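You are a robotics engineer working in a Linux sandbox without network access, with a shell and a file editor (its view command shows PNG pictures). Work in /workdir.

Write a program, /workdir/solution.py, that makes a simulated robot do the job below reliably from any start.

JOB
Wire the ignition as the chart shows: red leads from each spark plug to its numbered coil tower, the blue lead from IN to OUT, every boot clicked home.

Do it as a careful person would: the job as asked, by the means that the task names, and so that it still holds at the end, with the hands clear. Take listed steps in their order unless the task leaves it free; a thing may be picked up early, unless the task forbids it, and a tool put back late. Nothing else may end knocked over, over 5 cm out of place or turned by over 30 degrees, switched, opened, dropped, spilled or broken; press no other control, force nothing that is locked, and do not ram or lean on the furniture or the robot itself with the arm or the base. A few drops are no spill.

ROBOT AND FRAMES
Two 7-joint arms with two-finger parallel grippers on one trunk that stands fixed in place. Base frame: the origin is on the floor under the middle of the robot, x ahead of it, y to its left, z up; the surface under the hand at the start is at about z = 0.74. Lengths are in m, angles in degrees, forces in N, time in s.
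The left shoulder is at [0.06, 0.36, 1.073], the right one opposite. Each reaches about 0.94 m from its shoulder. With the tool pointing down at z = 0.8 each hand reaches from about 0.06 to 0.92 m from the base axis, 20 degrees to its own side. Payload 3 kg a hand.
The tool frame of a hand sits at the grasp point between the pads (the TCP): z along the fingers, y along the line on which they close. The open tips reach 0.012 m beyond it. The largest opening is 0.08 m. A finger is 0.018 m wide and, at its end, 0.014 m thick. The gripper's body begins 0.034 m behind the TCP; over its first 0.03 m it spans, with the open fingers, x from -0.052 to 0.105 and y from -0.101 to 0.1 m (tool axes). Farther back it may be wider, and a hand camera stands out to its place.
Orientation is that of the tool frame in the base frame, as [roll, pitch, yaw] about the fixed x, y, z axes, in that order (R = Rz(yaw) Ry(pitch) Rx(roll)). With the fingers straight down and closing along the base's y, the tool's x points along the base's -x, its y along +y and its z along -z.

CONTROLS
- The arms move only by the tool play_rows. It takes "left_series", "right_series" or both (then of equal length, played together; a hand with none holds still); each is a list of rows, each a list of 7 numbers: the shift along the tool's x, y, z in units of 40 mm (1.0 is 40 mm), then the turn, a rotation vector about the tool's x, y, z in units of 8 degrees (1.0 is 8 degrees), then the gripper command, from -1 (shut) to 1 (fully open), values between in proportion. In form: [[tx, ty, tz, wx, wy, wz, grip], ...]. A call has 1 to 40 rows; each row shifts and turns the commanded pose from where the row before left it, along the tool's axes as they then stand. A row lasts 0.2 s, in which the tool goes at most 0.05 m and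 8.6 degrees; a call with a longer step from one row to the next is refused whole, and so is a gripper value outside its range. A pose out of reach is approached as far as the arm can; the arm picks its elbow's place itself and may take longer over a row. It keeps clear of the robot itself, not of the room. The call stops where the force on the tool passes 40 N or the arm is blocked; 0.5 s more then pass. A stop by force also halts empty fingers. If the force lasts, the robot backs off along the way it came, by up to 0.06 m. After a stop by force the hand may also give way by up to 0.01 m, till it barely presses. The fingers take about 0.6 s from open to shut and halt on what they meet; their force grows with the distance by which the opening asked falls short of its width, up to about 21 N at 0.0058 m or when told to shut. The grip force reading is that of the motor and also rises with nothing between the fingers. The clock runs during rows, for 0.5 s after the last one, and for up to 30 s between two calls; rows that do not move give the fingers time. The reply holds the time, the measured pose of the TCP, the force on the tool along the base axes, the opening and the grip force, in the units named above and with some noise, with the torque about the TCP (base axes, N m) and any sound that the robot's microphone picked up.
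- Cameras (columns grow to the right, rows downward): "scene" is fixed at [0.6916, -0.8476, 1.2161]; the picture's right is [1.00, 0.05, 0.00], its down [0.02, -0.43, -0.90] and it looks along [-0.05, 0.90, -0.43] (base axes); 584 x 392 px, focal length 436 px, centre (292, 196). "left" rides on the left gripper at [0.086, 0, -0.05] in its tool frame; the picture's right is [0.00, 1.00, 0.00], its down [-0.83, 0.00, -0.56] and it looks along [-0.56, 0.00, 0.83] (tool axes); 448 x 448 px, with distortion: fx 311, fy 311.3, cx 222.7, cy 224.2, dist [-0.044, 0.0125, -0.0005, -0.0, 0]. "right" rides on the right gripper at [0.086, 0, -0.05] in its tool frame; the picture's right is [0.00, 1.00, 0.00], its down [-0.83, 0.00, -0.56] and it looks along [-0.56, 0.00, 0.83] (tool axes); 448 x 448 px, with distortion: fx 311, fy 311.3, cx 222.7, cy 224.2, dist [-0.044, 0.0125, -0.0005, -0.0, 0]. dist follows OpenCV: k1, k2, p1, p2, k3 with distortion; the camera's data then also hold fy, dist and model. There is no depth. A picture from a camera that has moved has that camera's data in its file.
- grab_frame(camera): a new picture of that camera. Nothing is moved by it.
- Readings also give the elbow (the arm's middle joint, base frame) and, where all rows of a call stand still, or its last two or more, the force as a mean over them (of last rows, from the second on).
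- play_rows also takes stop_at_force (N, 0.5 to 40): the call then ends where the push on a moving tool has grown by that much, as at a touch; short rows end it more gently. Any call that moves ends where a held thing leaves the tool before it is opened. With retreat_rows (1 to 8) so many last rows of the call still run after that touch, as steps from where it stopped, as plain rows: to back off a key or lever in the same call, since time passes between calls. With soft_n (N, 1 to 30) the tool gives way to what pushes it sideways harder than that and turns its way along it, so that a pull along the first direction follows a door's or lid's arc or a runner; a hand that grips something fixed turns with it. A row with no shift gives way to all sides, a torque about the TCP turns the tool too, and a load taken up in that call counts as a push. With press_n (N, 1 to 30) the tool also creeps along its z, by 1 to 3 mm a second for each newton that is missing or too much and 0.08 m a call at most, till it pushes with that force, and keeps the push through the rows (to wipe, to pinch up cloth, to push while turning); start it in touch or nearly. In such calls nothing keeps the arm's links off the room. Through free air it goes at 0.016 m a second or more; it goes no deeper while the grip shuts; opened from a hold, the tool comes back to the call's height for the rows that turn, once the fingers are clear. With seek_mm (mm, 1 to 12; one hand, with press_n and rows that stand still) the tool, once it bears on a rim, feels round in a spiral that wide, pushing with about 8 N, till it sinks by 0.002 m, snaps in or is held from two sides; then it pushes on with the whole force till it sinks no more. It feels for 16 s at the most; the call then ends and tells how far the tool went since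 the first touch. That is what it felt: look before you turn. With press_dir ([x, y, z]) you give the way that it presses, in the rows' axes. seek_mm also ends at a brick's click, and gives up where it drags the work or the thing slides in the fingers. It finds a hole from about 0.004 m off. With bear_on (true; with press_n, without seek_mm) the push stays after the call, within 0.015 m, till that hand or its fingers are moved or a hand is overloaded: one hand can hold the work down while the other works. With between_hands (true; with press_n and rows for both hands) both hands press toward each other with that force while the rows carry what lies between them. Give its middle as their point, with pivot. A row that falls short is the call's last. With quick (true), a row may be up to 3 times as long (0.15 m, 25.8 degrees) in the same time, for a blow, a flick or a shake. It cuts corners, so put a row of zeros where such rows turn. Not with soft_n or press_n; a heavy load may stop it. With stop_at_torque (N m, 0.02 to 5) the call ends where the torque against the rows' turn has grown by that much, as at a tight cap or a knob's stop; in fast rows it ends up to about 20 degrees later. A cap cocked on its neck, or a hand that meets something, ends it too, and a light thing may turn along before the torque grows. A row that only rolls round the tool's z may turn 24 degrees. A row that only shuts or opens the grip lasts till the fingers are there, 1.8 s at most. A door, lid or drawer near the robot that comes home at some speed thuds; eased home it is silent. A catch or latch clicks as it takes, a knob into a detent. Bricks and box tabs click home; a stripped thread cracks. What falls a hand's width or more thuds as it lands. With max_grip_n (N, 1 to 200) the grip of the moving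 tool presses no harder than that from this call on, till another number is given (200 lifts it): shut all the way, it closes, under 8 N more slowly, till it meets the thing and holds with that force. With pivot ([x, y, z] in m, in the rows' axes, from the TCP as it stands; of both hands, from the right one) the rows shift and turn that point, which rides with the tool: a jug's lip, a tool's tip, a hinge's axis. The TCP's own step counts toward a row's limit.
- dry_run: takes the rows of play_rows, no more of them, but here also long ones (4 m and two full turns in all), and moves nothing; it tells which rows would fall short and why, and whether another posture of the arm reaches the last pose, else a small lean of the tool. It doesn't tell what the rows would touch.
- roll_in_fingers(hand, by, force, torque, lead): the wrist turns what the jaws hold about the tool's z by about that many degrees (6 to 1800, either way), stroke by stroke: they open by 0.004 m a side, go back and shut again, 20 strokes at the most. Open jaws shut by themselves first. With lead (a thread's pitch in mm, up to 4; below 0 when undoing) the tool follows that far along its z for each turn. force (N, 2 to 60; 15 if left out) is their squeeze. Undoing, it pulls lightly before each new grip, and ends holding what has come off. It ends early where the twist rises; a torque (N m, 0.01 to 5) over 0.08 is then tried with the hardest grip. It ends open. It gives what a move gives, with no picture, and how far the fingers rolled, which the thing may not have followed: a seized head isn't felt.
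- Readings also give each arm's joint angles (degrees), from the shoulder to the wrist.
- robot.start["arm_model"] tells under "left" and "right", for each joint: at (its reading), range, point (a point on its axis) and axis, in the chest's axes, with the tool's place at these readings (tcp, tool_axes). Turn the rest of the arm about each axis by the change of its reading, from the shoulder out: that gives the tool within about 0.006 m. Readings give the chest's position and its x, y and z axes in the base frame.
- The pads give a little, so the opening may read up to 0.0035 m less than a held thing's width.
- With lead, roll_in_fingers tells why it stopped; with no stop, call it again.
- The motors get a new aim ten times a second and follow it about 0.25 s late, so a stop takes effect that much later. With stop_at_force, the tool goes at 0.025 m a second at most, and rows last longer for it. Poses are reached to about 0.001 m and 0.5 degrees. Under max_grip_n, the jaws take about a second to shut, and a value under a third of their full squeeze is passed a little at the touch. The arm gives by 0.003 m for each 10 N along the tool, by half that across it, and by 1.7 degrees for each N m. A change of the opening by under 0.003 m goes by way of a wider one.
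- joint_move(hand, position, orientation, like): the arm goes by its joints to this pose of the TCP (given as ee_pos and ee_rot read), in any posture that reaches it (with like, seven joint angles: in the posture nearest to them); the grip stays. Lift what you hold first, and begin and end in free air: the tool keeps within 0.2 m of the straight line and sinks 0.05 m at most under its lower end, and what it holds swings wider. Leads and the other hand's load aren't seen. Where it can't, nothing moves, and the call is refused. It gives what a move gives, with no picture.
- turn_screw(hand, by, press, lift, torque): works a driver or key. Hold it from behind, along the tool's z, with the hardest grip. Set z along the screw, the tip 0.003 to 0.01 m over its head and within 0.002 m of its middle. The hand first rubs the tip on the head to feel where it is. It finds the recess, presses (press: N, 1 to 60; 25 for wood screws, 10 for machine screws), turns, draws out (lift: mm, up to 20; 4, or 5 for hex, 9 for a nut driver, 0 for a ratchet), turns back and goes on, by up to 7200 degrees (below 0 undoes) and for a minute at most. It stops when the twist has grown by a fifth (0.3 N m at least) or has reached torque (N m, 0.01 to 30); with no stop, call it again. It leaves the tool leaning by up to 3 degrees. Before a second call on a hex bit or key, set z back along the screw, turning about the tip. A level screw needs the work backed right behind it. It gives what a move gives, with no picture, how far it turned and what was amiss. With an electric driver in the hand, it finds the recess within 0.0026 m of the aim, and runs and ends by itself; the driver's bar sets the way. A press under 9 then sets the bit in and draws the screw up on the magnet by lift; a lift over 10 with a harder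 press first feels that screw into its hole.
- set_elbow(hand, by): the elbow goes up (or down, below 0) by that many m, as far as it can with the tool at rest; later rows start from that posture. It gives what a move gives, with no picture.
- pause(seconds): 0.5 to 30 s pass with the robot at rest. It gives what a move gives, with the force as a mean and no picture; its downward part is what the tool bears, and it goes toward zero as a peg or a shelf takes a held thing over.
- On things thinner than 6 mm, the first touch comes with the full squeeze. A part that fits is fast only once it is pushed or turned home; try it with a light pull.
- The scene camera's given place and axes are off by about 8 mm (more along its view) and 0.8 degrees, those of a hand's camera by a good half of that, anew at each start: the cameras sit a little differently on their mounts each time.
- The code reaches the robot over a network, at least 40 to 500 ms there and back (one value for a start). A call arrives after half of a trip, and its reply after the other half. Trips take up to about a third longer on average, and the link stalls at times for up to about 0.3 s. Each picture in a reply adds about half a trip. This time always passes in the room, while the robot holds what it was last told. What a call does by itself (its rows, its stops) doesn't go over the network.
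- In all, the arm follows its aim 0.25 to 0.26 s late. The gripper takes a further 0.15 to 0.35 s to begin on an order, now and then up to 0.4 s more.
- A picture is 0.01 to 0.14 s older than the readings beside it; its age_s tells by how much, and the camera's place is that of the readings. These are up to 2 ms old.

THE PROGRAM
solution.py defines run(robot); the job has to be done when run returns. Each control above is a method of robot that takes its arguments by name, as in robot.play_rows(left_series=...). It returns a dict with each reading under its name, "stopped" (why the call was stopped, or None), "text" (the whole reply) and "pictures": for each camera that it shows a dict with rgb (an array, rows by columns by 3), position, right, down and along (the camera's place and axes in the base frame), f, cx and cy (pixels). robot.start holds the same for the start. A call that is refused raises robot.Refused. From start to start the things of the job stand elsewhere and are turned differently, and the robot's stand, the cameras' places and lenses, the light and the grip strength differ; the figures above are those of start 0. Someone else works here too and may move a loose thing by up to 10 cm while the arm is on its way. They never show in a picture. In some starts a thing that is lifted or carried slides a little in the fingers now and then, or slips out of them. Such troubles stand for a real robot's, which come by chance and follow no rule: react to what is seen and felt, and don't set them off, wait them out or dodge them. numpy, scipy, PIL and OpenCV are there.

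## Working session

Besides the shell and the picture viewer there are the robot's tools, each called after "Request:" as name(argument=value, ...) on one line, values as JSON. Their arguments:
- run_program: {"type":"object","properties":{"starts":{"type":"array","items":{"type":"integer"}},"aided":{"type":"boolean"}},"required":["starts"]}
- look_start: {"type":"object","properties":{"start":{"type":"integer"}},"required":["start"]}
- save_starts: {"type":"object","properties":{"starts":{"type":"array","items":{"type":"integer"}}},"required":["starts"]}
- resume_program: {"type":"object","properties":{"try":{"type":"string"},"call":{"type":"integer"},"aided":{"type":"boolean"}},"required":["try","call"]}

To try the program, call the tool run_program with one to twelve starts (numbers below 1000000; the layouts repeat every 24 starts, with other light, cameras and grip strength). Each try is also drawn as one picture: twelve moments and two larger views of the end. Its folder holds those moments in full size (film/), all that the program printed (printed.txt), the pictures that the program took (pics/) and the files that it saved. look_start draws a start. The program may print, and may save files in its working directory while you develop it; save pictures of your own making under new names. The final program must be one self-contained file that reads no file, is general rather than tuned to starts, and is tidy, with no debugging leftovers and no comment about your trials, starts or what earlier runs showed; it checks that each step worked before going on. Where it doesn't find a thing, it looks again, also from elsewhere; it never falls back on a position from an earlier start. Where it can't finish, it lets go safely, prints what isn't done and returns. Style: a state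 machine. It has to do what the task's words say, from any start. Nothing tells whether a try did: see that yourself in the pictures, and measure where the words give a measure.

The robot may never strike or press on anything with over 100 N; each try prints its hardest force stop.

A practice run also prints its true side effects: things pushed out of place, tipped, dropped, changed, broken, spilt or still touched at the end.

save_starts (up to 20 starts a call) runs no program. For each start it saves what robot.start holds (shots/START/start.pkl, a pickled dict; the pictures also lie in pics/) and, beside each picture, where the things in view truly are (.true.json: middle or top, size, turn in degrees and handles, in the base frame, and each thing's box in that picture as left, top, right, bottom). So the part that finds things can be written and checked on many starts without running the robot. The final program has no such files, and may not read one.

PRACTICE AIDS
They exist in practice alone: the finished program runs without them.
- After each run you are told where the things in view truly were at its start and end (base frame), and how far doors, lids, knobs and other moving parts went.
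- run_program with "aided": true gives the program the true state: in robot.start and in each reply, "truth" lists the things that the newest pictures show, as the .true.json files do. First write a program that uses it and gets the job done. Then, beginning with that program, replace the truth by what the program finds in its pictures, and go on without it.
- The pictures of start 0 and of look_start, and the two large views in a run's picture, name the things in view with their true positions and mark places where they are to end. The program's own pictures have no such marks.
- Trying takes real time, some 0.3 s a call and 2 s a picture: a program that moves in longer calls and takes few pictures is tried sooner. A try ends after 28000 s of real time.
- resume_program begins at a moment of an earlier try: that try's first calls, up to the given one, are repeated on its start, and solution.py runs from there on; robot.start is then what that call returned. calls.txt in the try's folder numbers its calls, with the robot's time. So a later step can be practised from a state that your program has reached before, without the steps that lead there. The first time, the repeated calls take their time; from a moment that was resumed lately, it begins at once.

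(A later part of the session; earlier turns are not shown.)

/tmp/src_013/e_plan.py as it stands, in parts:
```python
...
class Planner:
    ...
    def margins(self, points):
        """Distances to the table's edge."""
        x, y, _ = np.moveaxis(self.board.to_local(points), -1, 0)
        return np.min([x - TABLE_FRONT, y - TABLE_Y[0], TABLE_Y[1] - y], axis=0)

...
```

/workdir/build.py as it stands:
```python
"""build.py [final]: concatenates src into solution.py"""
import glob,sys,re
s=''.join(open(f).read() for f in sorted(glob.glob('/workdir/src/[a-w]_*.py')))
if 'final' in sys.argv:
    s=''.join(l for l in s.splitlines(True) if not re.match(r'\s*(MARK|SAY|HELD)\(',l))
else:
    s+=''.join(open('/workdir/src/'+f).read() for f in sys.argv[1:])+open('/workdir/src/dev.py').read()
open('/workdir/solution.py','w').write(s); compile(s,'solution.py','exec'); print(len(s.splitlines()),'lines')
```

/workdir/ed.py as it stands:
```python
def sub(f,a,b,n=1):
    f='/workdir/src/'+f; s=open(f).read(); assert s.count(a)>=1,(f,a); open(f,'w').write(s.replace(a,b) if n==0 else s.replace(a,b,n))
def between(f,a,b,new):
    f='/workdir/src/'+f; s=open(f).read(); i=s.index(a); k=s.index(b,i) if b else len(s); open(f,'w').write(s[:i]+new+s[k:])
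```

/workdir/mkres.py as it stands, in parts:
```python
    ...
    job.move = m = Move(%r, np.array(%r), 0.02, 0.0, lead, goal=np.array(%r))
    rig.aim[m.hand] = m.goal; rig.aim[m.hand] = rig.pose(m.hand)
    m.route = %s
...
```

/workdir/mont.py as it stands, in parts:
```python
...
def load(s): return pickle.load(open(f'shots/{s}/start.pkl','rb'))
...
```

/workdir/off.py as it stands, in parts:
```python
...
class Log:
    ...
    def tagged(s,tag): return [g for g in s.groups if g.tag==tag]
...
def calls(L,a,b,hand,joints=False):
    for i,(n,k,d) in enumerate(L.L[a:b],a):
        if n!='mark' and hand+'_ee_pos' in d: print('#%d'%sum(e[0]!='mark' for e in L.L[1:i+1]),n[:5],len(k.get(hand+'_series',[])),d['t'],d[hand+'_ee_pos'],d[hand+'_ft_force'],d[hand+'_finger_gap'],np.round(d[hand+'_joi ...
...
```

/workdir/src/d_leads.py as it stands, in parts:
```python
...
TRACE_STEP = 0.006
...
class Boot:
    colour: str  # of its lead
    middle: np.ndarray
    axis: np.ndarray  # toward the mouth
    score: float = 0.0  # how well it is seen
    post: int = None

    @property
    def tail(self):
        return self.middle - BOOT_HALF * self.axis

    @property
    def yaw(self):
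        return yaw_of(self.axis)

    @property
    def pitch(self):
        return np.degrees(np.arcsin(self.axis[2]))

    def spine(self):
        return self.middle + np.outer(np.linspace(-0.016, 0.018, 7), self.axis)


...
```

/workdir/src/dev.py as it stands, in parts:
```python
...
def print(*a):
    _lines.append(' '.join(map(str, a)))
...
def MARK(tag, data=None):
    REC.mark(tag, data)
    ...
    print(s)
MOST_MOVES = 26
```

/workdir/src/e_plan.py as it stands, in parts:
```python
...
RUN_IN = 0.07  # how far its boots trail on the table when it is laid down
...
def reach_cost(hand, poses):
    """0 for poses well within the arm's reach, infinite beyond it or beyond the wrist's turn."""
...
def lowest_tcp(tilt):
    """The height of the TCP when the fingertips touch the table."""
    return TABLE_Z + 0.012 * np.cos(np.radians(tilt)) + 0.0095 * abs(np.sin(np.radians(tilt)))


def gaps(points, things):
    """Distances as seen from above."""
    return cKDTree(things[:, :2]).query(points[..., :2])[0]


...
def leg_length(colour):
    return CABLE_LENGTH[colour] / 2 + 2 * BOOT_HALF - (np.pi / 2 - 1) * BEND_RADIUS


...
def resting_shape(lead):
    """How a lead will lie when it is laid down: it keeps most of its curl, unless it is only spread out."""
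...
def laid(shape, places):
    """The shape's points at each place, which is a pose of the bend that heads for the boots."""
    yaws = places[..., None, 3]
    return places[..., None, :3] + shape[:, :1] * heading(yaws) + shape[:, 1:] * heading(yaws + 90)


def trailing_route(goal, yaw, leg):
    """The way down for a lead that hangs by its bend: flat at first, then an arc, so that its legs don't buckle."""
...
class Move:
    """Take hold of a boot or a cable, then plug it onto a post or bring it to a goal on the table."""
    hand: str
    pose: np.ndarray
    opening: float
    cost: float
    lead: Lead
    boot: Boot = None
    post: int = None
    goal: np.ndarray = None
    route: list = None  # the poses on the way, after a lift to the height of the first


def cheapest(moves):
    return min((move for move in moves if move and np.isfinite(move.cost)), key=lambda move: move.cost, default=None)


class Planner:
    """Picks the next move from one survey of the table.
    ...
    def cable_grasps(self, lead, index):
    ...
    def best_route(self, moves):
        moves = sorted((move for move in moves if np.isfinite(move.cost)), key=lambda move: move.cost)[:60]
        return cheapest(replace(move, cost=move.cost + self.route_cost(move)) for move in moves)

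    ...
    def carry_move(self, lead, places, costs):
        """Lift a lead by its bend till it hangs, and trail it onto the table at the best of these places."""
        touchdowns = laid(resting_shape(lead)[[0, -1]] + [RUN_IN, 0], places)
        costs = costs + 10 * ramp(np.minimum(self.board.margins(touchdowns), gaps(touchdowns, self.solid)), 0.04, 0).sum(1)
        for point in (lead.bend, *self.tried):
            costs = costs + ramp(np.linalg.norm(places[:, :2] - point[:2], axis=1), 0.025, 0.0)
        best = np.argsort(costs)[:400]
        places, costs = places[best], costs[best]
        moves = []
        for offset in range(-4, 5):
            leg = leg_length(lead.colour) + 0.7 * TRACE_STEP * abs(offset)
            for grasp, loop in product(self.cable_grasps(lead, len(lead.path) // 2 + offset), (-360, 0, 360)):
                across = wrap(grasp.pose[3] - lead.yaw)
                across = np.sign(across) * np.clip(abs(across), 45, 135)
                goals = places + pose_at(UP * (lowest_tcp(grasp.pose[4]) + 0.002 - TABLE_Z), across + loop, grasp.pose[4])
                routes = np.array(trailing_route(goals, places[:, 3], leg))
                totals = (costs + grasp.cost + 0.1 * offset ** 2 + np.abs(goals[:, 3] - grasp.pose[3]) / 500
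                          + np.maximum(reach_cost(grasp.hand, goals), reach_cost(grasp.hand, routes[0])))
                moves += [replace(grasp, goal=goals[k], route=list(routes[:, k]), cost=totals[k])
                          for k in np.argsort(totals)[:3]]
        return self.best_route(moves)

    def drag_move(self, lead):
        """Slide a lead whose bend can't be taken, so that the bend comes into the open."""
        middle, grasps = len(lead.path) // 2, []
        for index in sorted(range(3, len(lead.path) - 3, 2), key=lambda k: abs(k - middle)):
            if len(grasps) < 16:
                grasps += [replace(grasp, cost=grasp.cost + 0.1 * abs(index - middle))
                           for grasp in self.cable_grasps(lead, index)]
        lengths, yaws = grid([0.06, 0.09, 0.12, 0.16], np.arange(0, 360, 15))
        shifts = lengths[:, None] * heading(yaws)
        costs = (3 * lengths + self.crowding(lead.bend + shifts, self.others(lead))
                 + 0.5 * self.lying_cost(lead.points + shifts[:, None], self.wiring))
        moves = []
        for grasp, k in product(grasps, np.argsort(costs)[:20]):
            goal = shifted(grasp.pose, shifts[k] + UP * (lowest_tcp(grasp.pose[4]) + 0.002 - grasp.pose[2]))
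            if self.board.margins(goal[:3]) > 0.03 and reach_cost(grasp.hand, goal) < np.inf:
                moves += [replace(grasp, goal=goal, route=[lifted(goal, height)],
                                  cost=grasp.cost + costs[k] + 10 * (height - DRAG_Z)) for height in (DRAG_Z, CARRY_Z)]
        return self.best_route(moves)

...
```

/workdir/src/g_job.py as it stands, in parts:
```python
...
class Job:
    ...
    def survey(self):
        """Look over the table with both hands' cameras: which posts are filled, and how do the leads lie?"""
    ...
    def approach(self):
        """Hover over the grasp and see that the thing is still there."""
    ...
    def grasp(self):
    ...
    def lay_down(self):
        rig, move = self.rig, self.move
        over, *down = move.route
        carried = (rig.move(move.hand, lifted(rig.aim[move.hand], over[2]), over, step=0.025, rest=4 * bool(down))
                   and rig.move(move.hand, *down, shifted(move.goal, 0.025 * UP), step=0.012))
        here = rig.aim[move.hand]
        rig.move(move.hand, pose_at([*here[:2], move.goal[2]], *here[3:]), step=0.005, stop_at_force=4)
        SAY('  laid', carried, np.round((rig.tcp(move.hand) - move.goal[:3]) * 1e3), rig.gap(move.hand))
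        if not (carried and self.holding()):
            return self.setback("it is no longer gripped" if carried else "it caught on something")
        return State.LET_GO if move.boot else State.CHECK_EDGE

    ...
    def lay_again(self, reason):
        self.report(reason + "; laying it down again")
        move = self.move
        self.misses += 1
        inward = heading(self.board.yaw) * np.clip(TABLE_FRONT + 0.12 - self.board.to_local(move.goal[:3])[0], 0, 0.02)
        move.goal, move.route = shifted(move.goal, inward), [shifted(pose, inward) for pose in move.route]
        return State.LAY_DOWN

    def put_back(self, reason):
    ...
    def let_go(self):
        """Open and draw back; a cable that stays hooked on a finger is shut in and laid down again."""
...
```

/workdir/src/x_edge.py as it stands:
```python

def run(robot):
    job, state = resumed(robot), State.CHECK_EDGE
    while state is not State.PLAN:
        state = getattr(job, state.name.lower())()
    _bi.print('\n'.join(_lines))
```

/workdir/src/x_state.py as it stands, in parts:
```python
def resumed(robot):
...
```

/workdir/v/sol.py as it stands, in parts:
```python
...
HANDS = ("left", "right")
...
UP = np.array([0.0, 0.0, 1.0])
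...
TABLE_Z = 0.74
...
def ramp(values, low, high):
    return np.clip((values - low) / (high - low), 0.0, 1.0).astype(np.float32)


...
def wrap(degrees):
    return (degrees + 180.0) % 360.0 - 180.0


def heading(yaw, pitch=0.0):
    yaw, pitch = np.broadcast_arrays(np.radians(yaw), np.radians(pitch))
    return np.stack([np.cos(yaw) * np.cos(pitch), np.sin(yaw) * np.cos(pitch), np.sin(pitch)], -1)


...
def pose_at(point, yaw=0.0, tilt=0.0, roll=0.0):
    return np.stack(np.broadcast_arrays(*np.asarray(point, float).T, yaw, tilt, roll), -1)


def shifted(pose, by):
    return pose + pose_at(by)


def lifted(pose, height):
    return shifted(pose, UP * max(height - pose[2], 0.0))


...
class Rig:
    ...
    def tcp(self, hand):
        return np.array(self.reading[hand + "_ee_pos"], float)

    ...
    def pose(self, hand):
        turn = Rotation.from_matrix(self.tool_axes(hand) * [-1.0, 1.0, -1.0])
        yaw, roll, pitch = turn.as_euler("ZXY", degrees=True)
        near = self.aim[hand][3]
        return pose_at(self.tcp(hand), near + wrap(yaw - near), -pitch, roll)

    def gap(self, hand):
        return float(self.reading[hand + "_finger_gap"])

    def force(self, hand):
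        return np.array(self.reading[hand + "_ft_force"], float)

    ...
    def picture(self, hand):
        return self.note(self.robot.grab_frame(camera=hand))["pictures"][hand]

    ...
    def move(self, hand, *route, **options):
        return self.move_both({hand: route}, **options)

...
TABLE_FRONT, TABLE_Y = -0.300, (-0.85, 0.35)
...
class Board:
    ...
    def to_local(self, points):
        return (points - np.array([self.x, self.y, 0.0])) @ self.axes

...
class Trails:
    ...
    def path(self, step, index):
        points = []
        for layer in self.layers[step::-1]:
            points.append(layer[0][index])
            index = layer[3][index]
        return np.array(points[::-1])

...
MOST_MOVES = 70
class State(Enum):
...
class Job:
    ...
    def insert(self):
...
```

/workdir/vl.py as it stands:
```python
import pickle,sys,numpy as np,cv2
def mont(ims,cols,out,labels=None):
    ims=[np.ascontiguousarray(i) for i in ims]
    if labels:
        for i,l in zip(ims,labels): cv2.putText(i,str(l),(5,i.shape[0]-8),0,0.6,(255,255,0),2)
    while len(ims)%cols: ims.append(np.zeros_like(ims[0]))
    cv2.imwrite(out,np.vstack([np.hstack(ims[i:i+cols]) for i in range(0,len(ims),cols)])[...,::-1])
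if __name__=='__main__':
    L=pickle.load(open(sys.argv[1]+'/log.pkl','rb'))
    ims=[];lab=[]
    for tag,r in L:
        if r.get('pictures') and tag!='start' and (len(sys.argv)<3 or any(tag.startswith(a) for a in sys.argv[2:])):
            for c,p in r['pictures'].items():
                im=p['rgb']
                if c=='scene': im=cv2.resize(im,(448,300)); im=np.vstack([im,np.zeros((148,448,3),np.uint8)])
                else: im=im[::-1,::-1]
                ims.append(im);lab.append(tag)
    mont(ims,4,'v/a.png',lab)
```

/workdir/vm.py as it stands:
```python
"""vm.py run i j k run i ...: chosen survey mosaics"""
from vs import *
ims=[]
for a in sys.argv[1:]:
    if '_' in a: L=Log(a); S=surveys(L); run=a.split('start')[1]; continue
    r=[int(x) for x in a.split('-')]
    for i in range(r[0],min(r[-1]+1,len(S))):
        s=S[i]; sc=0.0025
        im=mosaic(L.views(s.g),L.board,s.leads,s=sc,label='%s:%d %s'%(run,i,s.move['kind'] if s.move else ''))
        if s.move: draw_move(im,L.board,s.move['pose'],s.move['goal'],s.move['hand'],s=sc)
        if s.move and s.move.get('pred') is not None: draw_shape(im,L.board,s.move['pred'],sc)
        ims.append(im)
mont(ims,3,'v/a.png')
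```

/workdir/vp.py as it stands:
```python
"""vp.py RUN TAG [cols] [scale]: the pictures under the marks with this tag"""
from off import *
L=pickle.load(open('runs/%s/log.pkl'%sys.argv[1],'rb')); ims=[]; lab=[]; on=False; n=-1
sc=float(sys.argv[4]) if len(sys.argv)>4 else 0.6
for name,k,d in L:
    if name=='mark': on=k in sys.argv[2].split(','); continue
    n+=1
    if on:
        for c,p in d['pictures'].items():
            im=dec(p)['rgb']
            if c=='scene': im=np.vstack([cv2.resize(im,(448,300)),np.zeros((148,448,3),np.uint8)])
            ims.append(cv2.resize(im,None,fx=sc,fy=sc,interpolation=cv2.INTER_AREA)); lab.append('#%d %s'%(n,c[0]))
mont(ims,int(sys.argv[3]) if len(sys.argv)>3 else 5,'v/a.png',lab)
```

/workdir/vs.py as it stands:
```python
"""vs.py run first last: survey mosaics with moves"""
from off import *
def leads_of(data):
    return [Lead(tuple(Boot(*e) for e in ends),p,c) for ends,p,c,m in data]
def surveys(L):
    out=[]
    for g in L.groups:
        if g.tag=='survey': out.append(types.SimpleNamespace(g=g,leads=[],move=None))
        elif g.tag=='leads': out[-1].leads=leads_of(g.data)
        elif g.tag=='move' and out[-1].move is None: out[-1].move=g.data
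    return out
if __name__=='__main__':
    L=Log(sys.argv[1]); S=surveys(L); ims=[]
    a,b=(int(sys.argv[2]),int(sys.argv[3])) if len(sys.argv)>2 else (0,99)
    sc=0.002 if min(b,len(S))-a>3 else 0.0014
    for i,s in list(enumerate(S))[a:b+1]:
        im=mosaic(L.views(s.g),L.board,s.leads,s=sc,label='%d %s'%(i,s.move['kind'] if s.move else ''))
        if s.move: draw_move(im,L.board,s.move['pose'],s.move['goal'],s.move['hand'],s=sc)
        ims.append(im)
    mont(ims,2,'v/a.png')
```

Request:
resume_program(try="013_start11", call=130, aided=true)

```text
start 11: the program ran to its end; ended at 396 s after 39 calls; force stops 3, the hardest at 61 N; side effects: none; picture: runs/019_start11/film.png
truly, at the start (base frame, m): red lead middle [0.654, 0.151, 0.744]; black lead boot middle [0.573, 0.247, 0.749], turned 23.0 degrees; black lead boot middle [0.639, 0.275, 0.749], turned 23.0 degrees; red lead middle [0.592, -0.092, 0.744]; black lead boot middle [0.561, 0.028, 0.749], turned -2.0 degrees; black lead boot middle [0.633, 0.025, 0.749], turned -2.0 degrees; red lead middle [0.649, -0.33, 0.744]; black lead boot middle [0.603, -0.446, 0.749], turned 175.0 degrees; black lead boot middle [0.675, -0.452, 0.749], turned 175.0 degrees; red lead middle [0.743, 0.192, 0.744]; black lead boot middle [0.726, 0.071, 0.749], turned -171.0 degrees; black lead boot middle [0.786, 0.076, 0.749], turned -176.0 degrees; blue lead middle [0.751, -0.355, 0.744]; blue lead boot middle [0.705, -0.266, 0.749], turned 6.0 degrees; blue lead boot middle [0.777, -0.258, 0.749], turned 6.0 degrees
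truly, at the end (base frame, m): red lead middle [0.641, 0.349, 0.744]; black lead boot middle [0.689, 0.474, 0.749], turned -42.0 degrees; black lead boot middle [0.771, 0.381, 0.749], turned -55.0 degrees; red lead middle [0.693, -0.048, 0.77]; black lead boot middle [0.788, 0.086, 0.795], turned -90.0 degrees; black lead boot middle [0.788, -0.179, 0.795], turned -90.0 degrees; red lead middle [0.649, -0.33, 0.744]; black lead boot middle [0.603, -0.446, 0.749], turned 175.0 degrees; black lead boot middle [0.675, -0.452, 0.749], turned 175.0 degrees; red lead middle [0.553, -0.084, 0.685]; black lead boot middle [0.71, -0.059, 0.749], turned 96.0 degrees; black lead boot middle [0.534, -0.083, 0.504], turned -16.0 degrees; blue lead middle [0.751, -0.355, 0.744]; blue lead boot middle [0.705, -0.266, 0.749], turned 6.0 degrees; blue lead boot middle [0.777, -0.258, 0.749], turned 6.0 degrees
  overhang 44 44
left hand, red lead: it hangs over the edge; laying it down again
  laid False [-26.   5.   3.] 0.0054
left hand, red lead: it caught on something; looking again
left hand, red lead: it hangs on a finger; laying it down again
  laid False [-53.   7.   3.] 0.005
left hand, red lead: it caught on something; looking again
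left hand, red lead: it hangs on a finger; laying it down again
  laid False [-77.  12.   2.] 0.0056
left hand, red lead: it caught on something; looking again
  heard []
S0 t=395 #39 r[P2,P7]c13 r[0.96,0.93]c16 r[0.94,0.90]c18 r[0.88,0.00]c26 b[0.90,0.85]c18
S0 t=395 #39 r[P2,P7]c13 r[0.96,0.93]c16 r[0.94,0.90]c18 r[0.88,0.00]c26 b[0.90,0.85]c18 real 126 cpu 12
```

```bash
cd /workdir && python -c "
from off import *
L=Log('019_start11')
calls(L,4,32,'left')"; ls runs/019_start11/film; python - <<'E'
import cv2,glob,numpy as np
f=sorted(glob.glob('/workdir/runs/019_start11/film/*'))
print(cv2.imread(f[0]).shape)
E
python vp.py 019_start11 edge,letgo 5 0.6
```

```text
#3 play_ 0 320.3 [0.5658, -0.0947, 0.7546] [-0.9, -1.3, 0.8] 0.0055    
#5 joint 0 323.4 [0.5658, -0.0947, 0.7545] [-0.5, -0.5, 1.1] 0.0055    
#6 play_ 30 326.3 [0.5604, -0.0886, 0.9286] [-0.4, -0.2, -0.1] 0.0054  stopped in row 10 (left hand): the force on the tool passed its limit   ['stops so far: 1, the hardest at 52 N']
#7 play_ 37 334.3 [0.5585, -0.0895, 0.7575] [-0.4, -1.3, 2.6] 0.0054  stopped in row 36 (left hand): the force on the tool changed by as muc  ['stops so far: 1, the hardest at 52 N']
#8 play_ 2 336.4 [0.5575, -0.0888, 0.757] [-0.8, 0.1, 0.5] 0.0479    ['stops so far: 1, the hardest at 52 N']
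#9 play_ 5 338.2 [0.5581, -0.0891, 0.7927] [0.4, 0.2, -0.5] 0.0479    ['stops so far: 1, the hardest at 52 N']
#11 play_ 1 340.2 [0.5581, -0.0891, 0.7922] [0.7, 0.8, -0.5] 0.0053    ['stops so far: 1, the hardest at 52 N']
#12 play_ 28 343.3 [0.5525, -0.087, 0.9454] [0.8, 0.2, -4.1] 0.0052  stopped in row 10 (left hand): the force on the tool passed its limit   ['stops so far: 2, the hardest at 52 N']
#13 play_ 40 352.1 [0.5519, -0.0868, 0.7574] [-0.1, 0.6, 0.3] 0.005    ['stops so far: 2, the hardest at 52 N']
#14 play_ 1 353.2 [0.5519, -0.0868, 0.7566] [0.2, 0.7, 0.8] 0.005    ['stops so far: 2, the hardest at 52 N']
#15 play_ 2 354.8 [0.5518, -0.0868, 0.7566] [0.0, 0.0, -0.3] 0.0477    ['stops so far: 2, the hardest at 52 N']
#16 play_ 5 356.6 [0.5516, -0.0865, 0.7912] [-0.2, -0.5, -0.9] 0.0477    ['stops so far: 2, the hardest at 52 N']
#18 play_ 1 358.8 [0.5517, -0.0868, 0.7918] [0.5, -0.4, -0.2] 0.0057    ['stops so far: 2, the hardest at 52 N']
#19 play_ 29 361.5 [0.5477, -0.0825, 0.9578] [0.9, -0.2, 1.3] 0.0058  stopped in row 10 (left hand): the force on the tool passed its limit   ['stops so far: 3, the hardest at 61 N']
#20 play_ 40 370.3 [0.5479, -0.0821, 0.7647] [0.3, 0.3, -0.3] 0.0056    ['stops so far: 3, the hardest at 61 N']
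#21 play_ 3 371.8 [0.5478, -0.0822, 0.756] [-0.6, 0.3, 2.6] 0.0056    ['stops so far: 3, the hardest at 61 N']
#22 play_ 2 373.4 [0.5477, -0.0818, 0.7555] [0.4, 0.0, -0.7] 0.0483    ['stops so far: 3, the hardest at 61 N']
#23 play_ 5 375.2 [0.5478, -0.082, 0.7906] [-0.3, 0.5, 0.5] 0.0483    ['stops so far: 3, the hardest at 61 N']
#25 play_ 5 377.6 [0.5463, -0.0824, 0.9129] [0.8, 0.1, 0.2] 0.0483    ['stops so far: 3, the hardest at 61 N']
00_308s.png
01_308s.png
02_326s.png
03_326s.png
04_352s.png
05_352s.png
06_372s.png
07_372s.png
08_392s.png
09_392s.png
10_396s.png
11_396s.png
(400, 640, 3)
```

```bash
cd /workdir && python - <<'E'
import cv2,glob,numpy as np
f=sorted(glob.glob('/workdir/runs/019_start11/film/*'))
a=np.hstack([cv2.imread(f[k]) for k in (2,3)]); b=cv2.imread('v/a.png'); b=cv2.resize(b,(1280,int(b.shape[0]*1280/b.shape[1])))
cv2.imwrite('v/b.png',np.vstack([a,b]))
E
```

```text
(no output)
```

View /workdir/v/b.png

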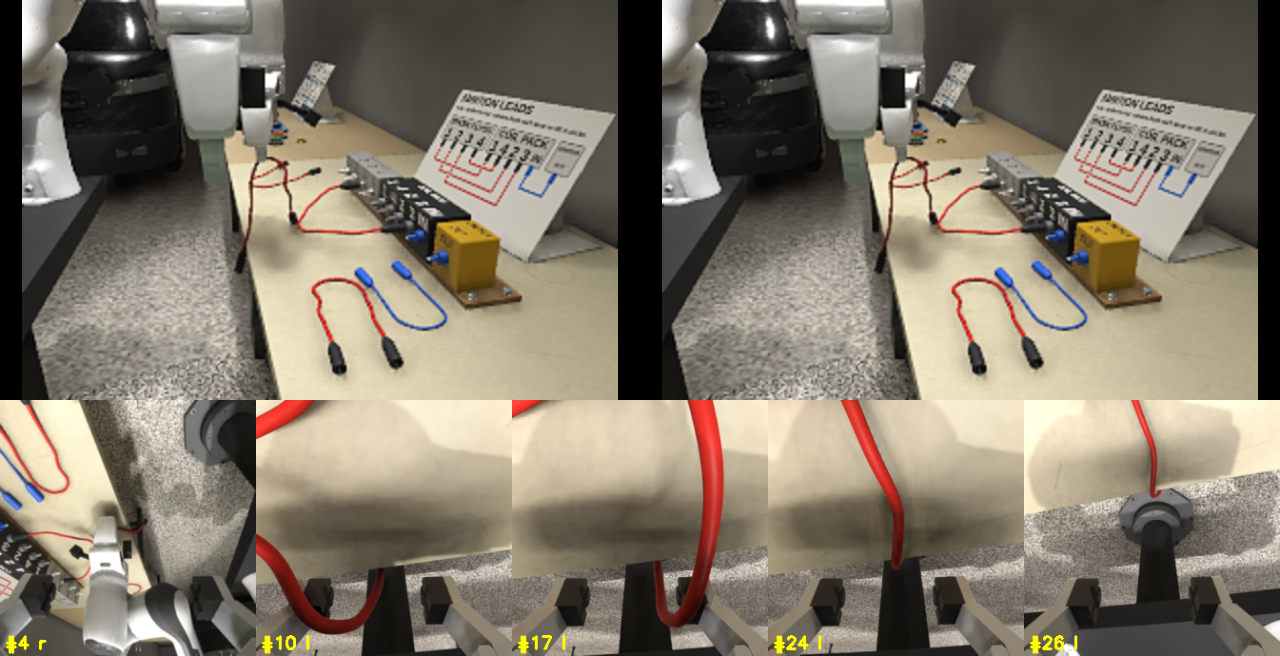

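```bash
cd /workdir; tail -3 runs/019_start11/calls.txt | cut -c1-150; python - <<'E'
from ed import *
sub('e_plan.py','''    route: list = None  # the poses on the way, after a lift to the height of the first
''','''    route: list = None  # the poses on the way, after a lift to the height of the first
    overhanging: bool = False
''')
sub('g_job.py','''        over, *down = move.route
''','''        over, *down = move.route
        if move.overhanging:  # pulled up along the table's front, a boot would catch under the edge
            depth = self.board.to_local(rig.tcp(move.hand))[0] - TABLE_FRONT
            outside = shifted(rig.aim[move.hand], -(depth + 0.02) * heading(self.board.yaw))
            rig.move(move.hand, lifted(outside, TABLE_Z + 0.06), lifted(outside, over[2]), stop_at_force=12)
''')
sub('g_job.py','''        self.misses += 1
        inward = heading(self.board.yaw) * np.clip(TABLE_FRONT + 0.12 - self.board.to_local(move.goal[:3])[0], 0, 0.02)
''','''        self.misses += 1
        depth = self.board.to_local(move.goal[:3])[0] - TABLE_FRONT
        move.overhanging = depth < 0.11 and len(move.route) > 1
        inward = heading(self.board.yaw) * np.clip(0.12 - depth, 0, 0.02)
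''')
E
sed -i 's/    job, state = resumed(robot), State.CHECK_EDGE/&; job.rig.set_opening(job.move.hand, 0.0, max_grip_n=4)/' src/x_edge.py
cat > src/x_drag.py <<'E'

def run(robot):
    job = resumed(robot); rig = job.rig; job.move = None; job.survey()
    lead = next(l for l in job.leads if not all(e.score for e in l.ends))
    P = Planner(job.board, job.leads, [], [])
    _bi.print([np.round(e.middle, 3) for e in lead.ends], np.round(lead.path[::6], 3).tolist())
    for n in range(2):
        lead = min(job.leads, key=lambda l: min(e.score for e in l.ends))
        P = Planner(job.board, job.leads, [], [])
        ks = [k for k in range(3, len(lead.path) - 3) if 0.015 < job.board.margins(lead.path[k]) < 0.03]
        m = job.move = cheapest(g for k in ks for g in P.cable_grasps(lead, k))
        if not m: break
        job.approach(); job.grasp(); MARK('pics')
        for k in range(1, 9):
            ok = rig.move(m.hand, shifted(m.pose, [0.015 * k, 0.02 * k, 0.01]), step=0.005, rest=2, stop_at_force=10)
            rig.picture('scene'); T = min([t for t in REC.truth if 'boot' in t['name']], key=lambda t: t['centre'][0])
            _bi.print(ok, rig.force(m.hand), rig.gap(m.hand), T['centre'])
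        job.misses = 9; job.let_go(); job.survey()
E
python build.py x_state.py x_edge.py
```

```text
167 395.1 s play_rows
168 395.5 s grab_frame
169 396.0 s grab_frame
1674 lines
```

Request:
resume_program(try="013_start11", call=130, aided=true)

```text
start 11: the program ran to its end; ended at 385 s after 31 calls; force stops 0; side effects: none; picture: runs/020_start11/film.png
truly, at the start (base frame, m): red lead middle [0.654, 0.151, 0.744]; black lead boot middle [0.573, 0.247, 0.749], turned 23.0 degrees; black lead boot middle [0.639, 0.275, 0.749], turned 23.0 degrees; red lead middle [0.592, -0.092, 0.744]; black lead boot middle [0.561, 0.028, 0.749], turned -2.0 degrees; black lead boot middle [0.633, 0.025, 0.749], turned -2.0 degrees; red lead middle [0.649, -0.33, 0.744]; black lead boot middle [0.603, -0.446, 0.749], turned 175.0 degrees; black lead boot middle [0.675, -0.452, 0.749], turned 175.0 degrees; red lead middle [0.743, 0.192, 0.744]; black lead boot middle [0.726, 0.071, 0.749], turned -171.0 degrees; black lead boot middle [0.786, 0.076, 0.749], turned -176.0 degrees; blue lead middle [0.751, -0.355, 0.744]; blue lead boot middle [0.705, -0.266, 0.749], turned 6.0 degrees; blue lead boot middle [0.777, -0.258, 0.749], turned 6.0 degrees
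truly, at the end (base frame, m): red lead middle [0.641, 0.349, 0.744]; black lead boot middle [0.689, 0.474, 0.749], turned -42.0 degrees; black lead boot middle [0.771, 0.381, 0.749], turned -55.0 degrees; red lead middle [0.69, -0.047, 0.777]; black lead boot middle [0.788, 0.086, 0.795], turned -90.0 degrees; black lead boot middle [0.788, -0.179, 0.795], turned -90.0 degrees; red lead middle [0.649, -0.33, 0.744]; black lead boot middle [0.603, -0.446, 0.749], turned 175.0 degrees; black lead boot middle [0.675, -0.452, 0.749], turned 175.0 degrees; red lead middle [0.603, -0.018, 0.75]; black lead boot middle [0.668, 0.091, 0.749], turned -13.0 degrees; black lead boot middle [0.597, 0.103, 0.749], turned -19.0 degrees; blue lead middle [0.751, -0.355, 0.744]; blue lead boot middle [0.705, -0.266, 0.749], turned 6.0 degrees; blue lead boot middle [0.777, -0.258, 0.749], turned 6.0 degrees
  overhang 43 43
left hand, red lead: it hangs over the edge; laying it down again
  laid True [-0. -0.  1.] 0.0061
  overhang 0 0
  heard []
S0 t=384 #31 r[P2,P7]c13 r[0.93,0.91]c15 r[0.93,0.92]c16 r[0.93,0.88]c18 b[0.90,0.84]c18
S0 t=384 #31 r[P2,P7]c13 r[0.93,0.91]c15 r[0.93,0.92]c16 r[0.93,0.88]c18 b[0.90,0.84]c18 real 88 cpu 12
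```

```bash
cd /workdir && python build.py x_state.py x_drag.py
```

```text
1686 lines
```

Request:
resume_program(try="019_start11", call=169, aided=true)

```text
start 11: the program ran to its end; ended at 418 s after 14 calls; force stops 3, the hardest at 61 N; side effects: none; picture: runs/021_start11/film.png
truly, at the start (base frame, m): red lead middle [0.654, 0.151, 0.744]; black lead boot middle [0.573, 0.247, 0.749], turned 23.0 degrees; black lead boot middle [0.639, 0.275, 0.749], turned 23.0 degrees; red lead middle [0.592, -0.092, 0.744]; black lead boot middle [0.561, 0.028, 0.749], turned -2.0 degrees; black lead boot middle [0.633, 0.025, 0.749], turned -2.0 degrees; red lead middle [0.649, -0.33, 0.744]; black lead boot middle [0.603, -0.446, 0.749], turned 175.0 degrees; black lead boot middle [0.675, -0.452, 0.749], turned 175.0 degrees; red lead middle [0.743, 0.192, 0.744]; black lead boot middle [0.726, 0.071, 0.749], turned -171.0 degrees; black lead boot middle [0.786, 0.076, 0.749], turned -176.0 degrees; blue lead middle [0.751, -0.355, 0.744]; blue lead boot middle [0.705, -0.266, 0.749], turned 6.0 degrees; blue lead boot middle [0.777, -0.258, 0.749], turned 6.0 degrees
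truly, at the end (base frame, m): red lead middle [0.641, 0.349, 0.744]; black lead boot middle [0.771, 0.381, 0.749], turned -55.0 degrees; red lead middle [0.693, -0.048, 0.77]; black lead boot middle [0.788, 0.086, 0.795], turned -90.0 degrees; black lead boot middle [0.788, -0.179, 0.795], turned -90.0 degrees; red lead middle [0.649, -0.33, 0.744]; black lead boot middle [0.603, -0.446, 0.749], turned 175.0 degrees; black lead boot middle [0.675, -0.452, 0.749], turned 175.0 degrees; red lead middle [0.553, -0.084, 0.685]; black lead boot middle [0.71, -0.059, 0.749], turned 96.0 degrees; black lead boot middle [0.534, -0.083, 0.504], turned -16.0 degrees; blue lead middle [0.751, -0.355, 0.744]; blue lead boot middle [0.705, -0.266, 0.749], turned 6.0 degrees; blue lead boot middle [0.777, -0.258, 0.749], turned 6.0 degrees
[array([ 0.752, -0.267,  0.795]), array([ 0.703, -0.375,  0.905])] [[0.759, -0.258, 0.774], [0.784, -0.256, 0.748], [0.772, -0.248, 0.747], [0.758, -0.245, 0.779], [0.748, -0.255, 0.812], [0.733, -0.272, 0.84], [0.721, -0.289, 0.869], [0.705, -0.311, 0.892], [0.704, -0.345, 0.902]]
S0 t=416 #14 r[P2,P7]c14 r[1.03,0.96]c17 r[0.93,0.90]c18 r[0.97,0.89]c25 b[1.27,0.00]c20 real 28 cpu 14
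```

```bash
cd /workdir && python vp.py 021_start11 survey 4 0.6; python -c "
from vs import *
L=Log('021_start11')
calls(L,0,32,'left')
for l in leads_of(L.tagged('leads')[0].data): print(l.cost,[(e.middle,round(e.yaw),round(e.pitch),round(e.score,2)) for e in l.ends])"
```

```text
#0 start 0 396.0 [0.6515, 0.375, 1.0323] [-0.2, -0.1, -0.4] 0.08    
#3 play_ 40 403.7 [0.6523, 0.3754, 1.0331] [0.1, 0.3, 0.0] 0.08    ['left hand out of reach, approached as far as the arm can: row 23 (row 23: joint 7 at its end (1 is at the shoulder); short by 0.0 ', 'stops so far: 3, the hardest at 61 N']
#6 play_ 30 405.8 [0.6524, 0.3753, 1.0322] [-0.2, 0.5, 0.0] 0.08    ['left hand out of reach, approached as far as the arm can: row 1 (row 1: joint 7 at its end (1 is at the shoulder); short by 0.003 ', 'stops so far: 3, the hardest at 61 N']
#9 play_ 26 412.9 [0.6499, 0.1362, 1.0317] [-0.2, -1.4, 0.1] 0.08    ['stops so far: 3, the hardest at 61 N']
#12 play_ 8 416.4 [0.523, 0.017, 0.9943] [0.7, 0.6, 0.9] 0.08    ['stops so far: 3, the hardest at 61 N']
13.814486144571827 [(array([0.7882, 0.0856, 0.795 ]), 0, 0, 1.0), (array([ 0.7879, -0.1794,  0.795 ]), 0, 0, 1.0)]
17.04871369466804 [(array([0.7705, 0.3798, 0.7487]), 36, 0, 1.03), (array([0.6899, 0.4731, 0.7487]), 48, 0, 0.96)]
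18.079589053099255 [(array([ 0.6026, -0.446 ,  0.7487]), -95, 0, 0.93), (array([ 0.6744, -0.4522,  0.7487]), -95, 0, 0.9)]
24.911149636314875 [(array([0.7671, 0.379 , 0.7647]), 35, -18, 0.97), (array([0.6915, 0.461 , 0.7892]), 55, -31, 0.89)]
19.78435693587065 [(array([ 0.7519, -0.2669,  0.7946]), -129, 60, 1.27), (array([ 0.7031, -0.3751,  0.9047]), -92, 5, 0.0)]
```

View /workdir/v/a.png

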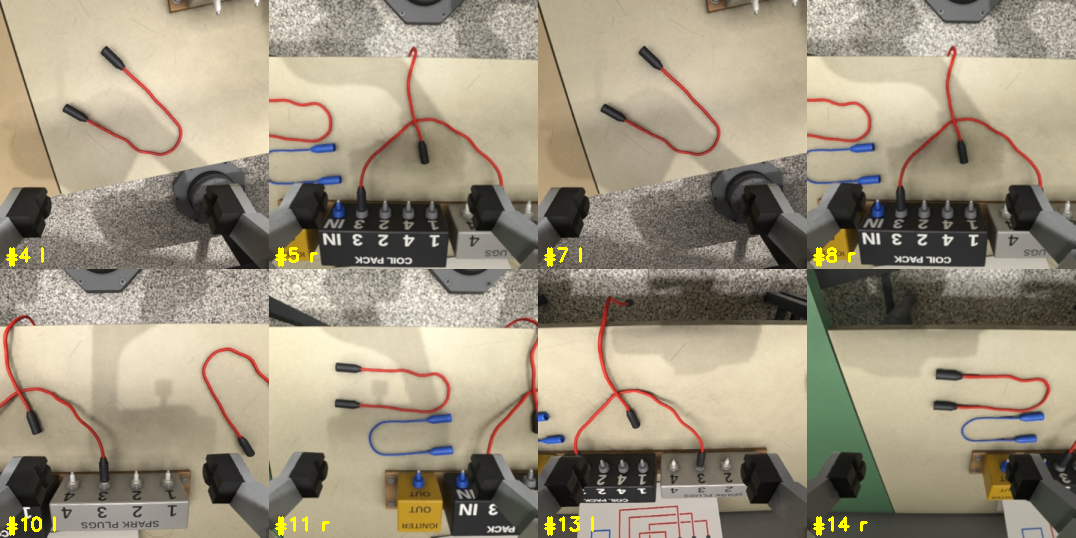

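```bash
cd /workdir && sed -i "s/job.move = None; job.survey()/job.move = None; rig.aim['left'] = np.zeros(6); rig.aim['left'] = rig.pose('left'); job.survey()/" src/x_drag.py && sed -i "s/    rig.aim\[m.hand\] = m.goal; rig.aim/    if abs(rig.aim[m.hand][3]) > 90: rig.aim[m.hand] = m.goal; rig.aim/" mkres.py && python build.py x_state.py x_drag.py
```

```text
1686 lines
```

Request:
resume_program(try="019_start11", call=169, aided=true)

```text
start 11: the program ran to its end; ended at 478 s after 52 calls; force stops 0; side effects: ig lead4 is still touched; picture: runs/022_start11/film.png
truly, at the start (base frame, m): red lead middle [0.654, 0.151, 0.744]; black lead boot middle [0.573, 0.247, 0.749], turned 23.0 degrees; black lead boot middle [0.639, 0.275, 0.749], turned 23.0 degrees; red lead middle [0.592, -0.092, 0.744]; black lead boot middle [0.561, 0.028, 0.749], turned -2.0 degrees; black lead boot middle [0.633, 0.025, 0.749], turned -2.0 degrees; red lead middle [0.649, -0.33, 0.744]; black lead boot middle [0.603, -0.446, 0.749], turned 175.0 degrees; black lead boot middle [0.675, -0.452, 0.749], turned 175.0 degrees; red lead middle [0.743, 0.192, 0.744]; black lead boot middle [0.726, 0.071, 0.749], turned -171.0 degrees; black lead boot middle [0.786, 0.076, 0.749], turned -176.0 degrees; blue lead middle [0.751, -0.355, 0.744]; blue lead boot middle [0.705, -0.266, 0.749], turned 6.0 degrees; blue lead boot middle [0.777, -0.258, 0.749], turned 6.0 degrees
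truly, at the end (base frame, m): red lead middle [0.641, 0.349, 0.744]; black lead boot middle [0.689, 0.474, 0.749], turned -42.0 degrees; black lead boot middle [0.771, 0.381, 0.749], turned -55.0 degrees; red lead middle [0.69, -0.047, 0.777]; black lead boot middle [0.788, 0.086, 0.795], turned -90.0 degrees; black lead boot middle [0.788, -0.179, 0.795], turned -90.0 degrees; red lead middle [0.649, -0.33, 0.744]; black lead boot middle [0.603, -0.446, 0.749], turned 175.0 degrees; black lead boot middle [0.675, -0.452, 0.749], turned 175.0 degrees; red lead middle [0.613, 0.322, 0.968]; black lead boot middle [0.743, 0.354, 0.978], turned 25.0 degrees; black lead boot middle [0.604, 0.329, 0.791], turned 13.0 degrees; blue lead middle [0.751, -0.355, 0.744]; blue lead boot middle [0.705, -0.266, 0.749], turned 6.0 degrees; blue lead boot middle [0.777, -0.258, 0.749], turned 6.0 degrees
[array([ 0.71 , -0.06 ,  0.749]), array([ 0.431, -0.079,  0.509])] [[0.686, -0.065, 0.749], [0.652, -0.076, 0.749], [0.619, -0.087, 0.755], [0.583, -0.092, 0.754], [0.548, -0.088, 0.753], [0.517, -0.079, 0.739], [0.504, -0.078, 0.706], [0.491, -0.078, 0.672], [0.479, -0.079, 0.639], [0.466, -0.079, 0.605], [0.454, -0.079, 0.571], [0.441, -0.079, 0.537]]
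True [ 0.   0.5 -0.4] 0.0061 [0.531, -0.089, 0.521]
True [-1.  -0.4  0.5] 0.0061 [0.517, -0.095, 0.539]
True [-0.7 -1.2  0.9] 0.0061 [0.513, -0.095, 0.555]
True [ 0.4 -0.4  0.6] 0.0061 [0.503, -0.092, 0.573]
True [-0.6 -0.4 -0.2] 0.0061 [0.489, -0.084, 0.594]
True [-2.2 -0.3  0.4] 0.0061 [0.473, -0.07, 0.617]
True [-2.7  0.   0.9] 0.0061 [0.466, -0.058, 0.64]
True [-2.4  0.6  1.3] 0.0062 [0.463, -0.044, 0.663]
S1 t=476 #52 r[P2,P7]c13 r[0.95,0.92]c15 r[0.93,0.89]c17 b[0.91,0.79]c18 real 117 cpu 21
```

```bash
cd /workdir; python - <<'E'
from ed import *
sub('d_leads.py','''    @property
    def points(self):''','''    @property
    def overhanging(self):
        return min(end.middle[2] for end in self.ends) < TABLE_Z - 0.005

    @property
    def points(self):''')
between('e_plan.py','        touchdowns = laid(resting_shape(lead)','    def drag_move','''        middle = len(lead.path) // 2
        farthest = middle - 4 if lead.overhanging else 4
        grasps = [(abs(offset), grasp) for offset in sorted(range(-farthest, farthest + 1), key=abs)
                  for grasp in self.cable_grasps(lead, middle + offset)][:36]
        if not grasps:
            return None
        touchdowns = laid(resting_shape(lead)[[0, -1]] + [RUN_IN + TRACE_STEP * grasps[0][0], 0], places)
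        room = np.minimum(self.board.margins(touchdowns), gaps(touchdowns, self.solid))
        costs = costs + (10 * ramp(room, 0.04, 0) + 20 * ramp(self.board.to_local(touchdowns)[..., 0], 0.02, 0.08)).sum(1)
        for point in (lead.bend, *self.tried):
            costs = costs + ramp(np.linalg.norm(places[:, :2] - point[:2], axis=1), 0.025, 0.0)
        best = np.argsort(costs)[:400]
        places, costs = places[best], costs[best]
        moves = []
        for (offset, grasp), loop in product(grasps, (-360, 0, 360)):
            across = wrap(grasp.pose[3] - lead.yaw)
            across = np.sign(across) * (np.clip(abs(across), 45, 135) if offset <= 4 else 90)
            goals = places + pose_at(UP * (lowest_tcp(grasp.pose[4]) + 0.002 - TABLE_Z), across + loop, grasp.pose[4])
            routes = np.array(trailing_route(goals, places[:, 3], leg_length(lead.colour) + 0.8 * TRACE_STEP * offset))
            totals = (costs + grasp.cost + 0.1 * offset * min(offset, 4) + np.abs(goals[:, 3] - grasp.pose[3]) / 500
                      + np.maximum(reach_cost(grasp.hand, goals), reach_cost(grasp.hand, routes[0])))
            moves += [replace(grasp, goal=goals[k], route=list(routes[:, k]), cost=totals[k],
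                              overhanging=lead.overhanging) for k in np.argsort(totals)[:3]]
        return self.best_route(moves)

''')
E
cat > src/x_go.py <<'E'

def run(robot):
    job = resumed(robot); rig = job.rig; job.move = None; state = State.SURVEY
    for h in HANDS: rig.aim[h] = np.zeros(6); rig.aim[h] = rig.pose(h)
    job.moves_made = MOST_MOVES - NMOVES
    while state is not State.DONE:
        state = getattr(job, state.name.lower())()
NMOVES = 3
E
python build.py x_state.py x_go.py
```

```text
1685 lines
```

Request:
resume_program(try="019_start11", call=169, aided=true)

```text
start 11: the program ran to its end; ended at 778 s after 130 calls; force stops 0; side effects: none; picture: runs/023_start11/film.png
truly, at the start (base frame, m): red lead middle [0.654, 0.151, 0.744]; black lead boot middle [0.573, 0.247, 0.749], turned 23.0 degrees; black lead boot middle [0.639, 0.275, 0.749], turned 23.0 degrees; red lead middle [0.592, -0.092, 0.744]; black lead boot middle [0.561, 0.028, 0.749], turned -2.0 degrees; black lead boot middle [0.633, 0.025, 0.749], turned -2.0 degrees; red lead middle [0.649, -0.33, 0.744]; black lead boot middle [0.603, -0.446, 0.749], turned 175.0 degrees; black lead boot middle [0.675, -0.452, 0.749], turned 175.0 degrees; red lead middle [0.743, 0.192, 0.744]; black lead boot middle [0.726, 0.071, 0.749], turned -171.0 degrees; black lead boot middle [0.786, 0.076, 0.749], turned -176.0 degrees; blue lead middle [0.751, -0.355, 0.744]; blue lead boot middle [0.705, -0.266, 0.749], turned 6.0 degrees; blue lead boot middle [0.777, -0.258, 0.749], turned 6.0 degrees
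truly, at the end (base frame, m): red lead middle [0.641, 0.34, 0.744]; black lead boot middle [0.686, 0.46, 0.749], turned -40.0 degrees; black lead boot middle [0.77, 0.38, 0.749], turned -59.0 degrees; red lead middle [0.693, -0.047, 0.77]; black lead boot middle [0.788, 0.086, 0.795], turned -90.0 degrees; black lead boot middle [0.788, -0.179, 0.795], turned -90.0 degrees; red lead middle [0.603, -0.055, 0.747]; black lead boot middle [0.646, 0.063, 0.75], turned -3.0 degrees; black lead boot middle [0.571, 0.065, 0.749], turned -3.0 degrees; red lead middle [0.652, 0.362, 0.751]; black lead boot middle [0.536, 0.293, 0.749], turned 148.0 degrees; black lead boot middle [0.692, 0.216, 0.749], turned 179.0 degrees; blue lead middle [0.752, -0.354, 0.744]; blue lead boot middle [0.708, -0.263, 0.749], turned 6.0 degrees; blue lead boot middle [0.777, -0.258, 0.749], turned 6.0 degrees
END filled [2, 7] clicked [2, 7] moves 26 real 553 cpu 56
```

```bash
cd /workdir && cat runs/023_start11/say.txt; cat > fixlog.py <<'E'
"""fixlog.py RESUMED ORIGINAL: put the original's calibration mark into a resumed log"""
import pickle,sys
f=lambda r:'/workdir/runs/%s/log.pkl'%r
L=pickle.load(open(f(sys.argv[1]),'rb')); O=pickle.load(open(f(sys.argv[2]),'rb'))
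if not any(e[1]=='calibrated' for e in L): L.insert(3,next(e for e in O if e[1]=='calibrated')); pickle.dump(L,open(f(sys.argv[1]),'wb'))
E
python fixlog.py 023_start11 013_start11 && python vm.py 023_start11 0-5
```

```text
  heard []
S0 t=409 #14 r[P2,P7]c14 r[0.94,0.92]c15 r[0.97,0.92]c17 r[0.83,0.00]c25 b[0.91,0.83]c17
> left red carry-75 (0.530 -0.083 0.752 y-16 t0) op20 c7.2 -> (0.585 0.436 0.754 y-165 t0)
  hover [0.1 0.3 0. ] 0 True None
  down [ 0.5 -0.3  0.6  0.  -0.2  0. ] [-0.3 -0.5  0.7]
  gap 0.0059 4.2 [-0.2  0.7 -0.4]
  laid True [ 1. -0.  1.] 0.0067
  overhang 70 70
left hand, red lead: it hangs over the edge; laying it down again
  laid True [1. 1. 1.] 0.0065
  overhang 55 55
left hand, red lead: it hangs over the edge; laying it down again
  laid True [0. 2. 3.] 0.007
  overhang 25 25
left hand, red lead: it hangs over the edge; laying it down again
  laid True [1. 1. 5.] 0.0063
  heard []
S1 t=613 #67 r[P2,P7]c13 r[0.95,0.81]c13 r[0.95,0.90]c14 r[0.93,0.90]c17 b[0.90,0.85]c18
> right red carry-85 (0.655 -0.249 0.752 y-9 t0) op20 c3.5 -> (0.615 0.146 0.754 y1 t0)
  hover [0.  0.3 0. ] 0 True None
  down [-0.   0.   0.3  0.1  0.1  0.1] [0.8 0.  0.1]
  gap 0.0062 5.1 [-0.4  0.4  0. ]
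  laid True [-0.  0.  1.] 0.0063
  overhang 0 289
  heard []
S2 t=687 #97 r[0.97,0.80]c14 r[0.95,0.90]c14 r[P2,P7]c15 r[0.98,0.95]c16 b[0.91,0.84]c18
> left red carry85 (0.616 0.148 0.752 y-2 t0) op20 c2.8 -> (0.599 -0.134 0.754 y-186 t0)
  hover [-0. -1.  0.] 0 True None
  down [ 0.8 -0.6  1.2  0.  -0.2  0.2] [-0.8 -0.1  0. ]
  gap 0.0067 2.7 [-0.5 -0.4  0.4]
  laid True [ 1. -0.  1.] 0.006
  overhang 0 0
  heard []
S3 t=763 #128 r[0.92,0.90]c12 r[P2,P7]c12 r[0.96,0.80]c13 r[0.97,0.89]c15 b[0.91,0.83]c17
Not done: spark plug 1 to tower 1, spark plug 2 to tower 2, spark plug 4 to tower 4, IN to OUT
END filled [2, 7] clicked [2, 7] moves 26
```

View /workdir/v/a.png

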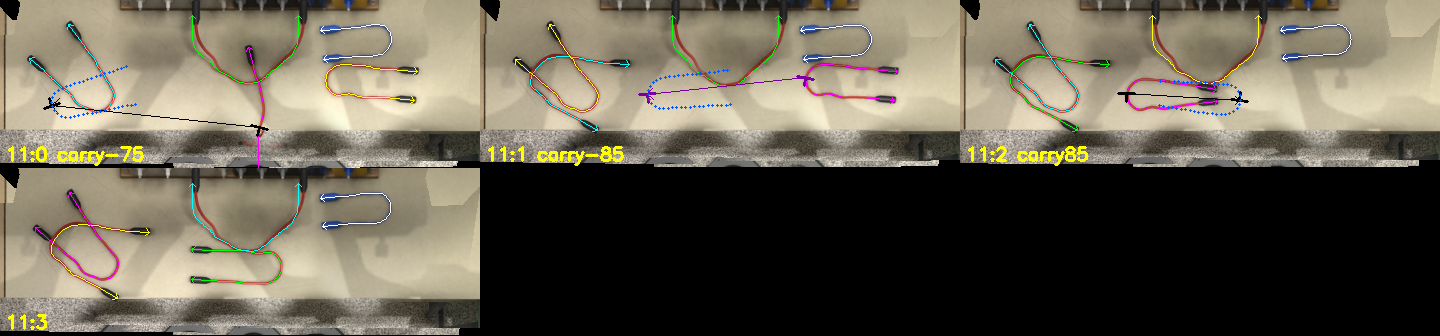

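```bash
cd /workdir && sed -i 's/^MOST_MOVES = 26/MOST_MOVES = 30/' src/dev.py && python build.py
```

```text
1665 lines
```

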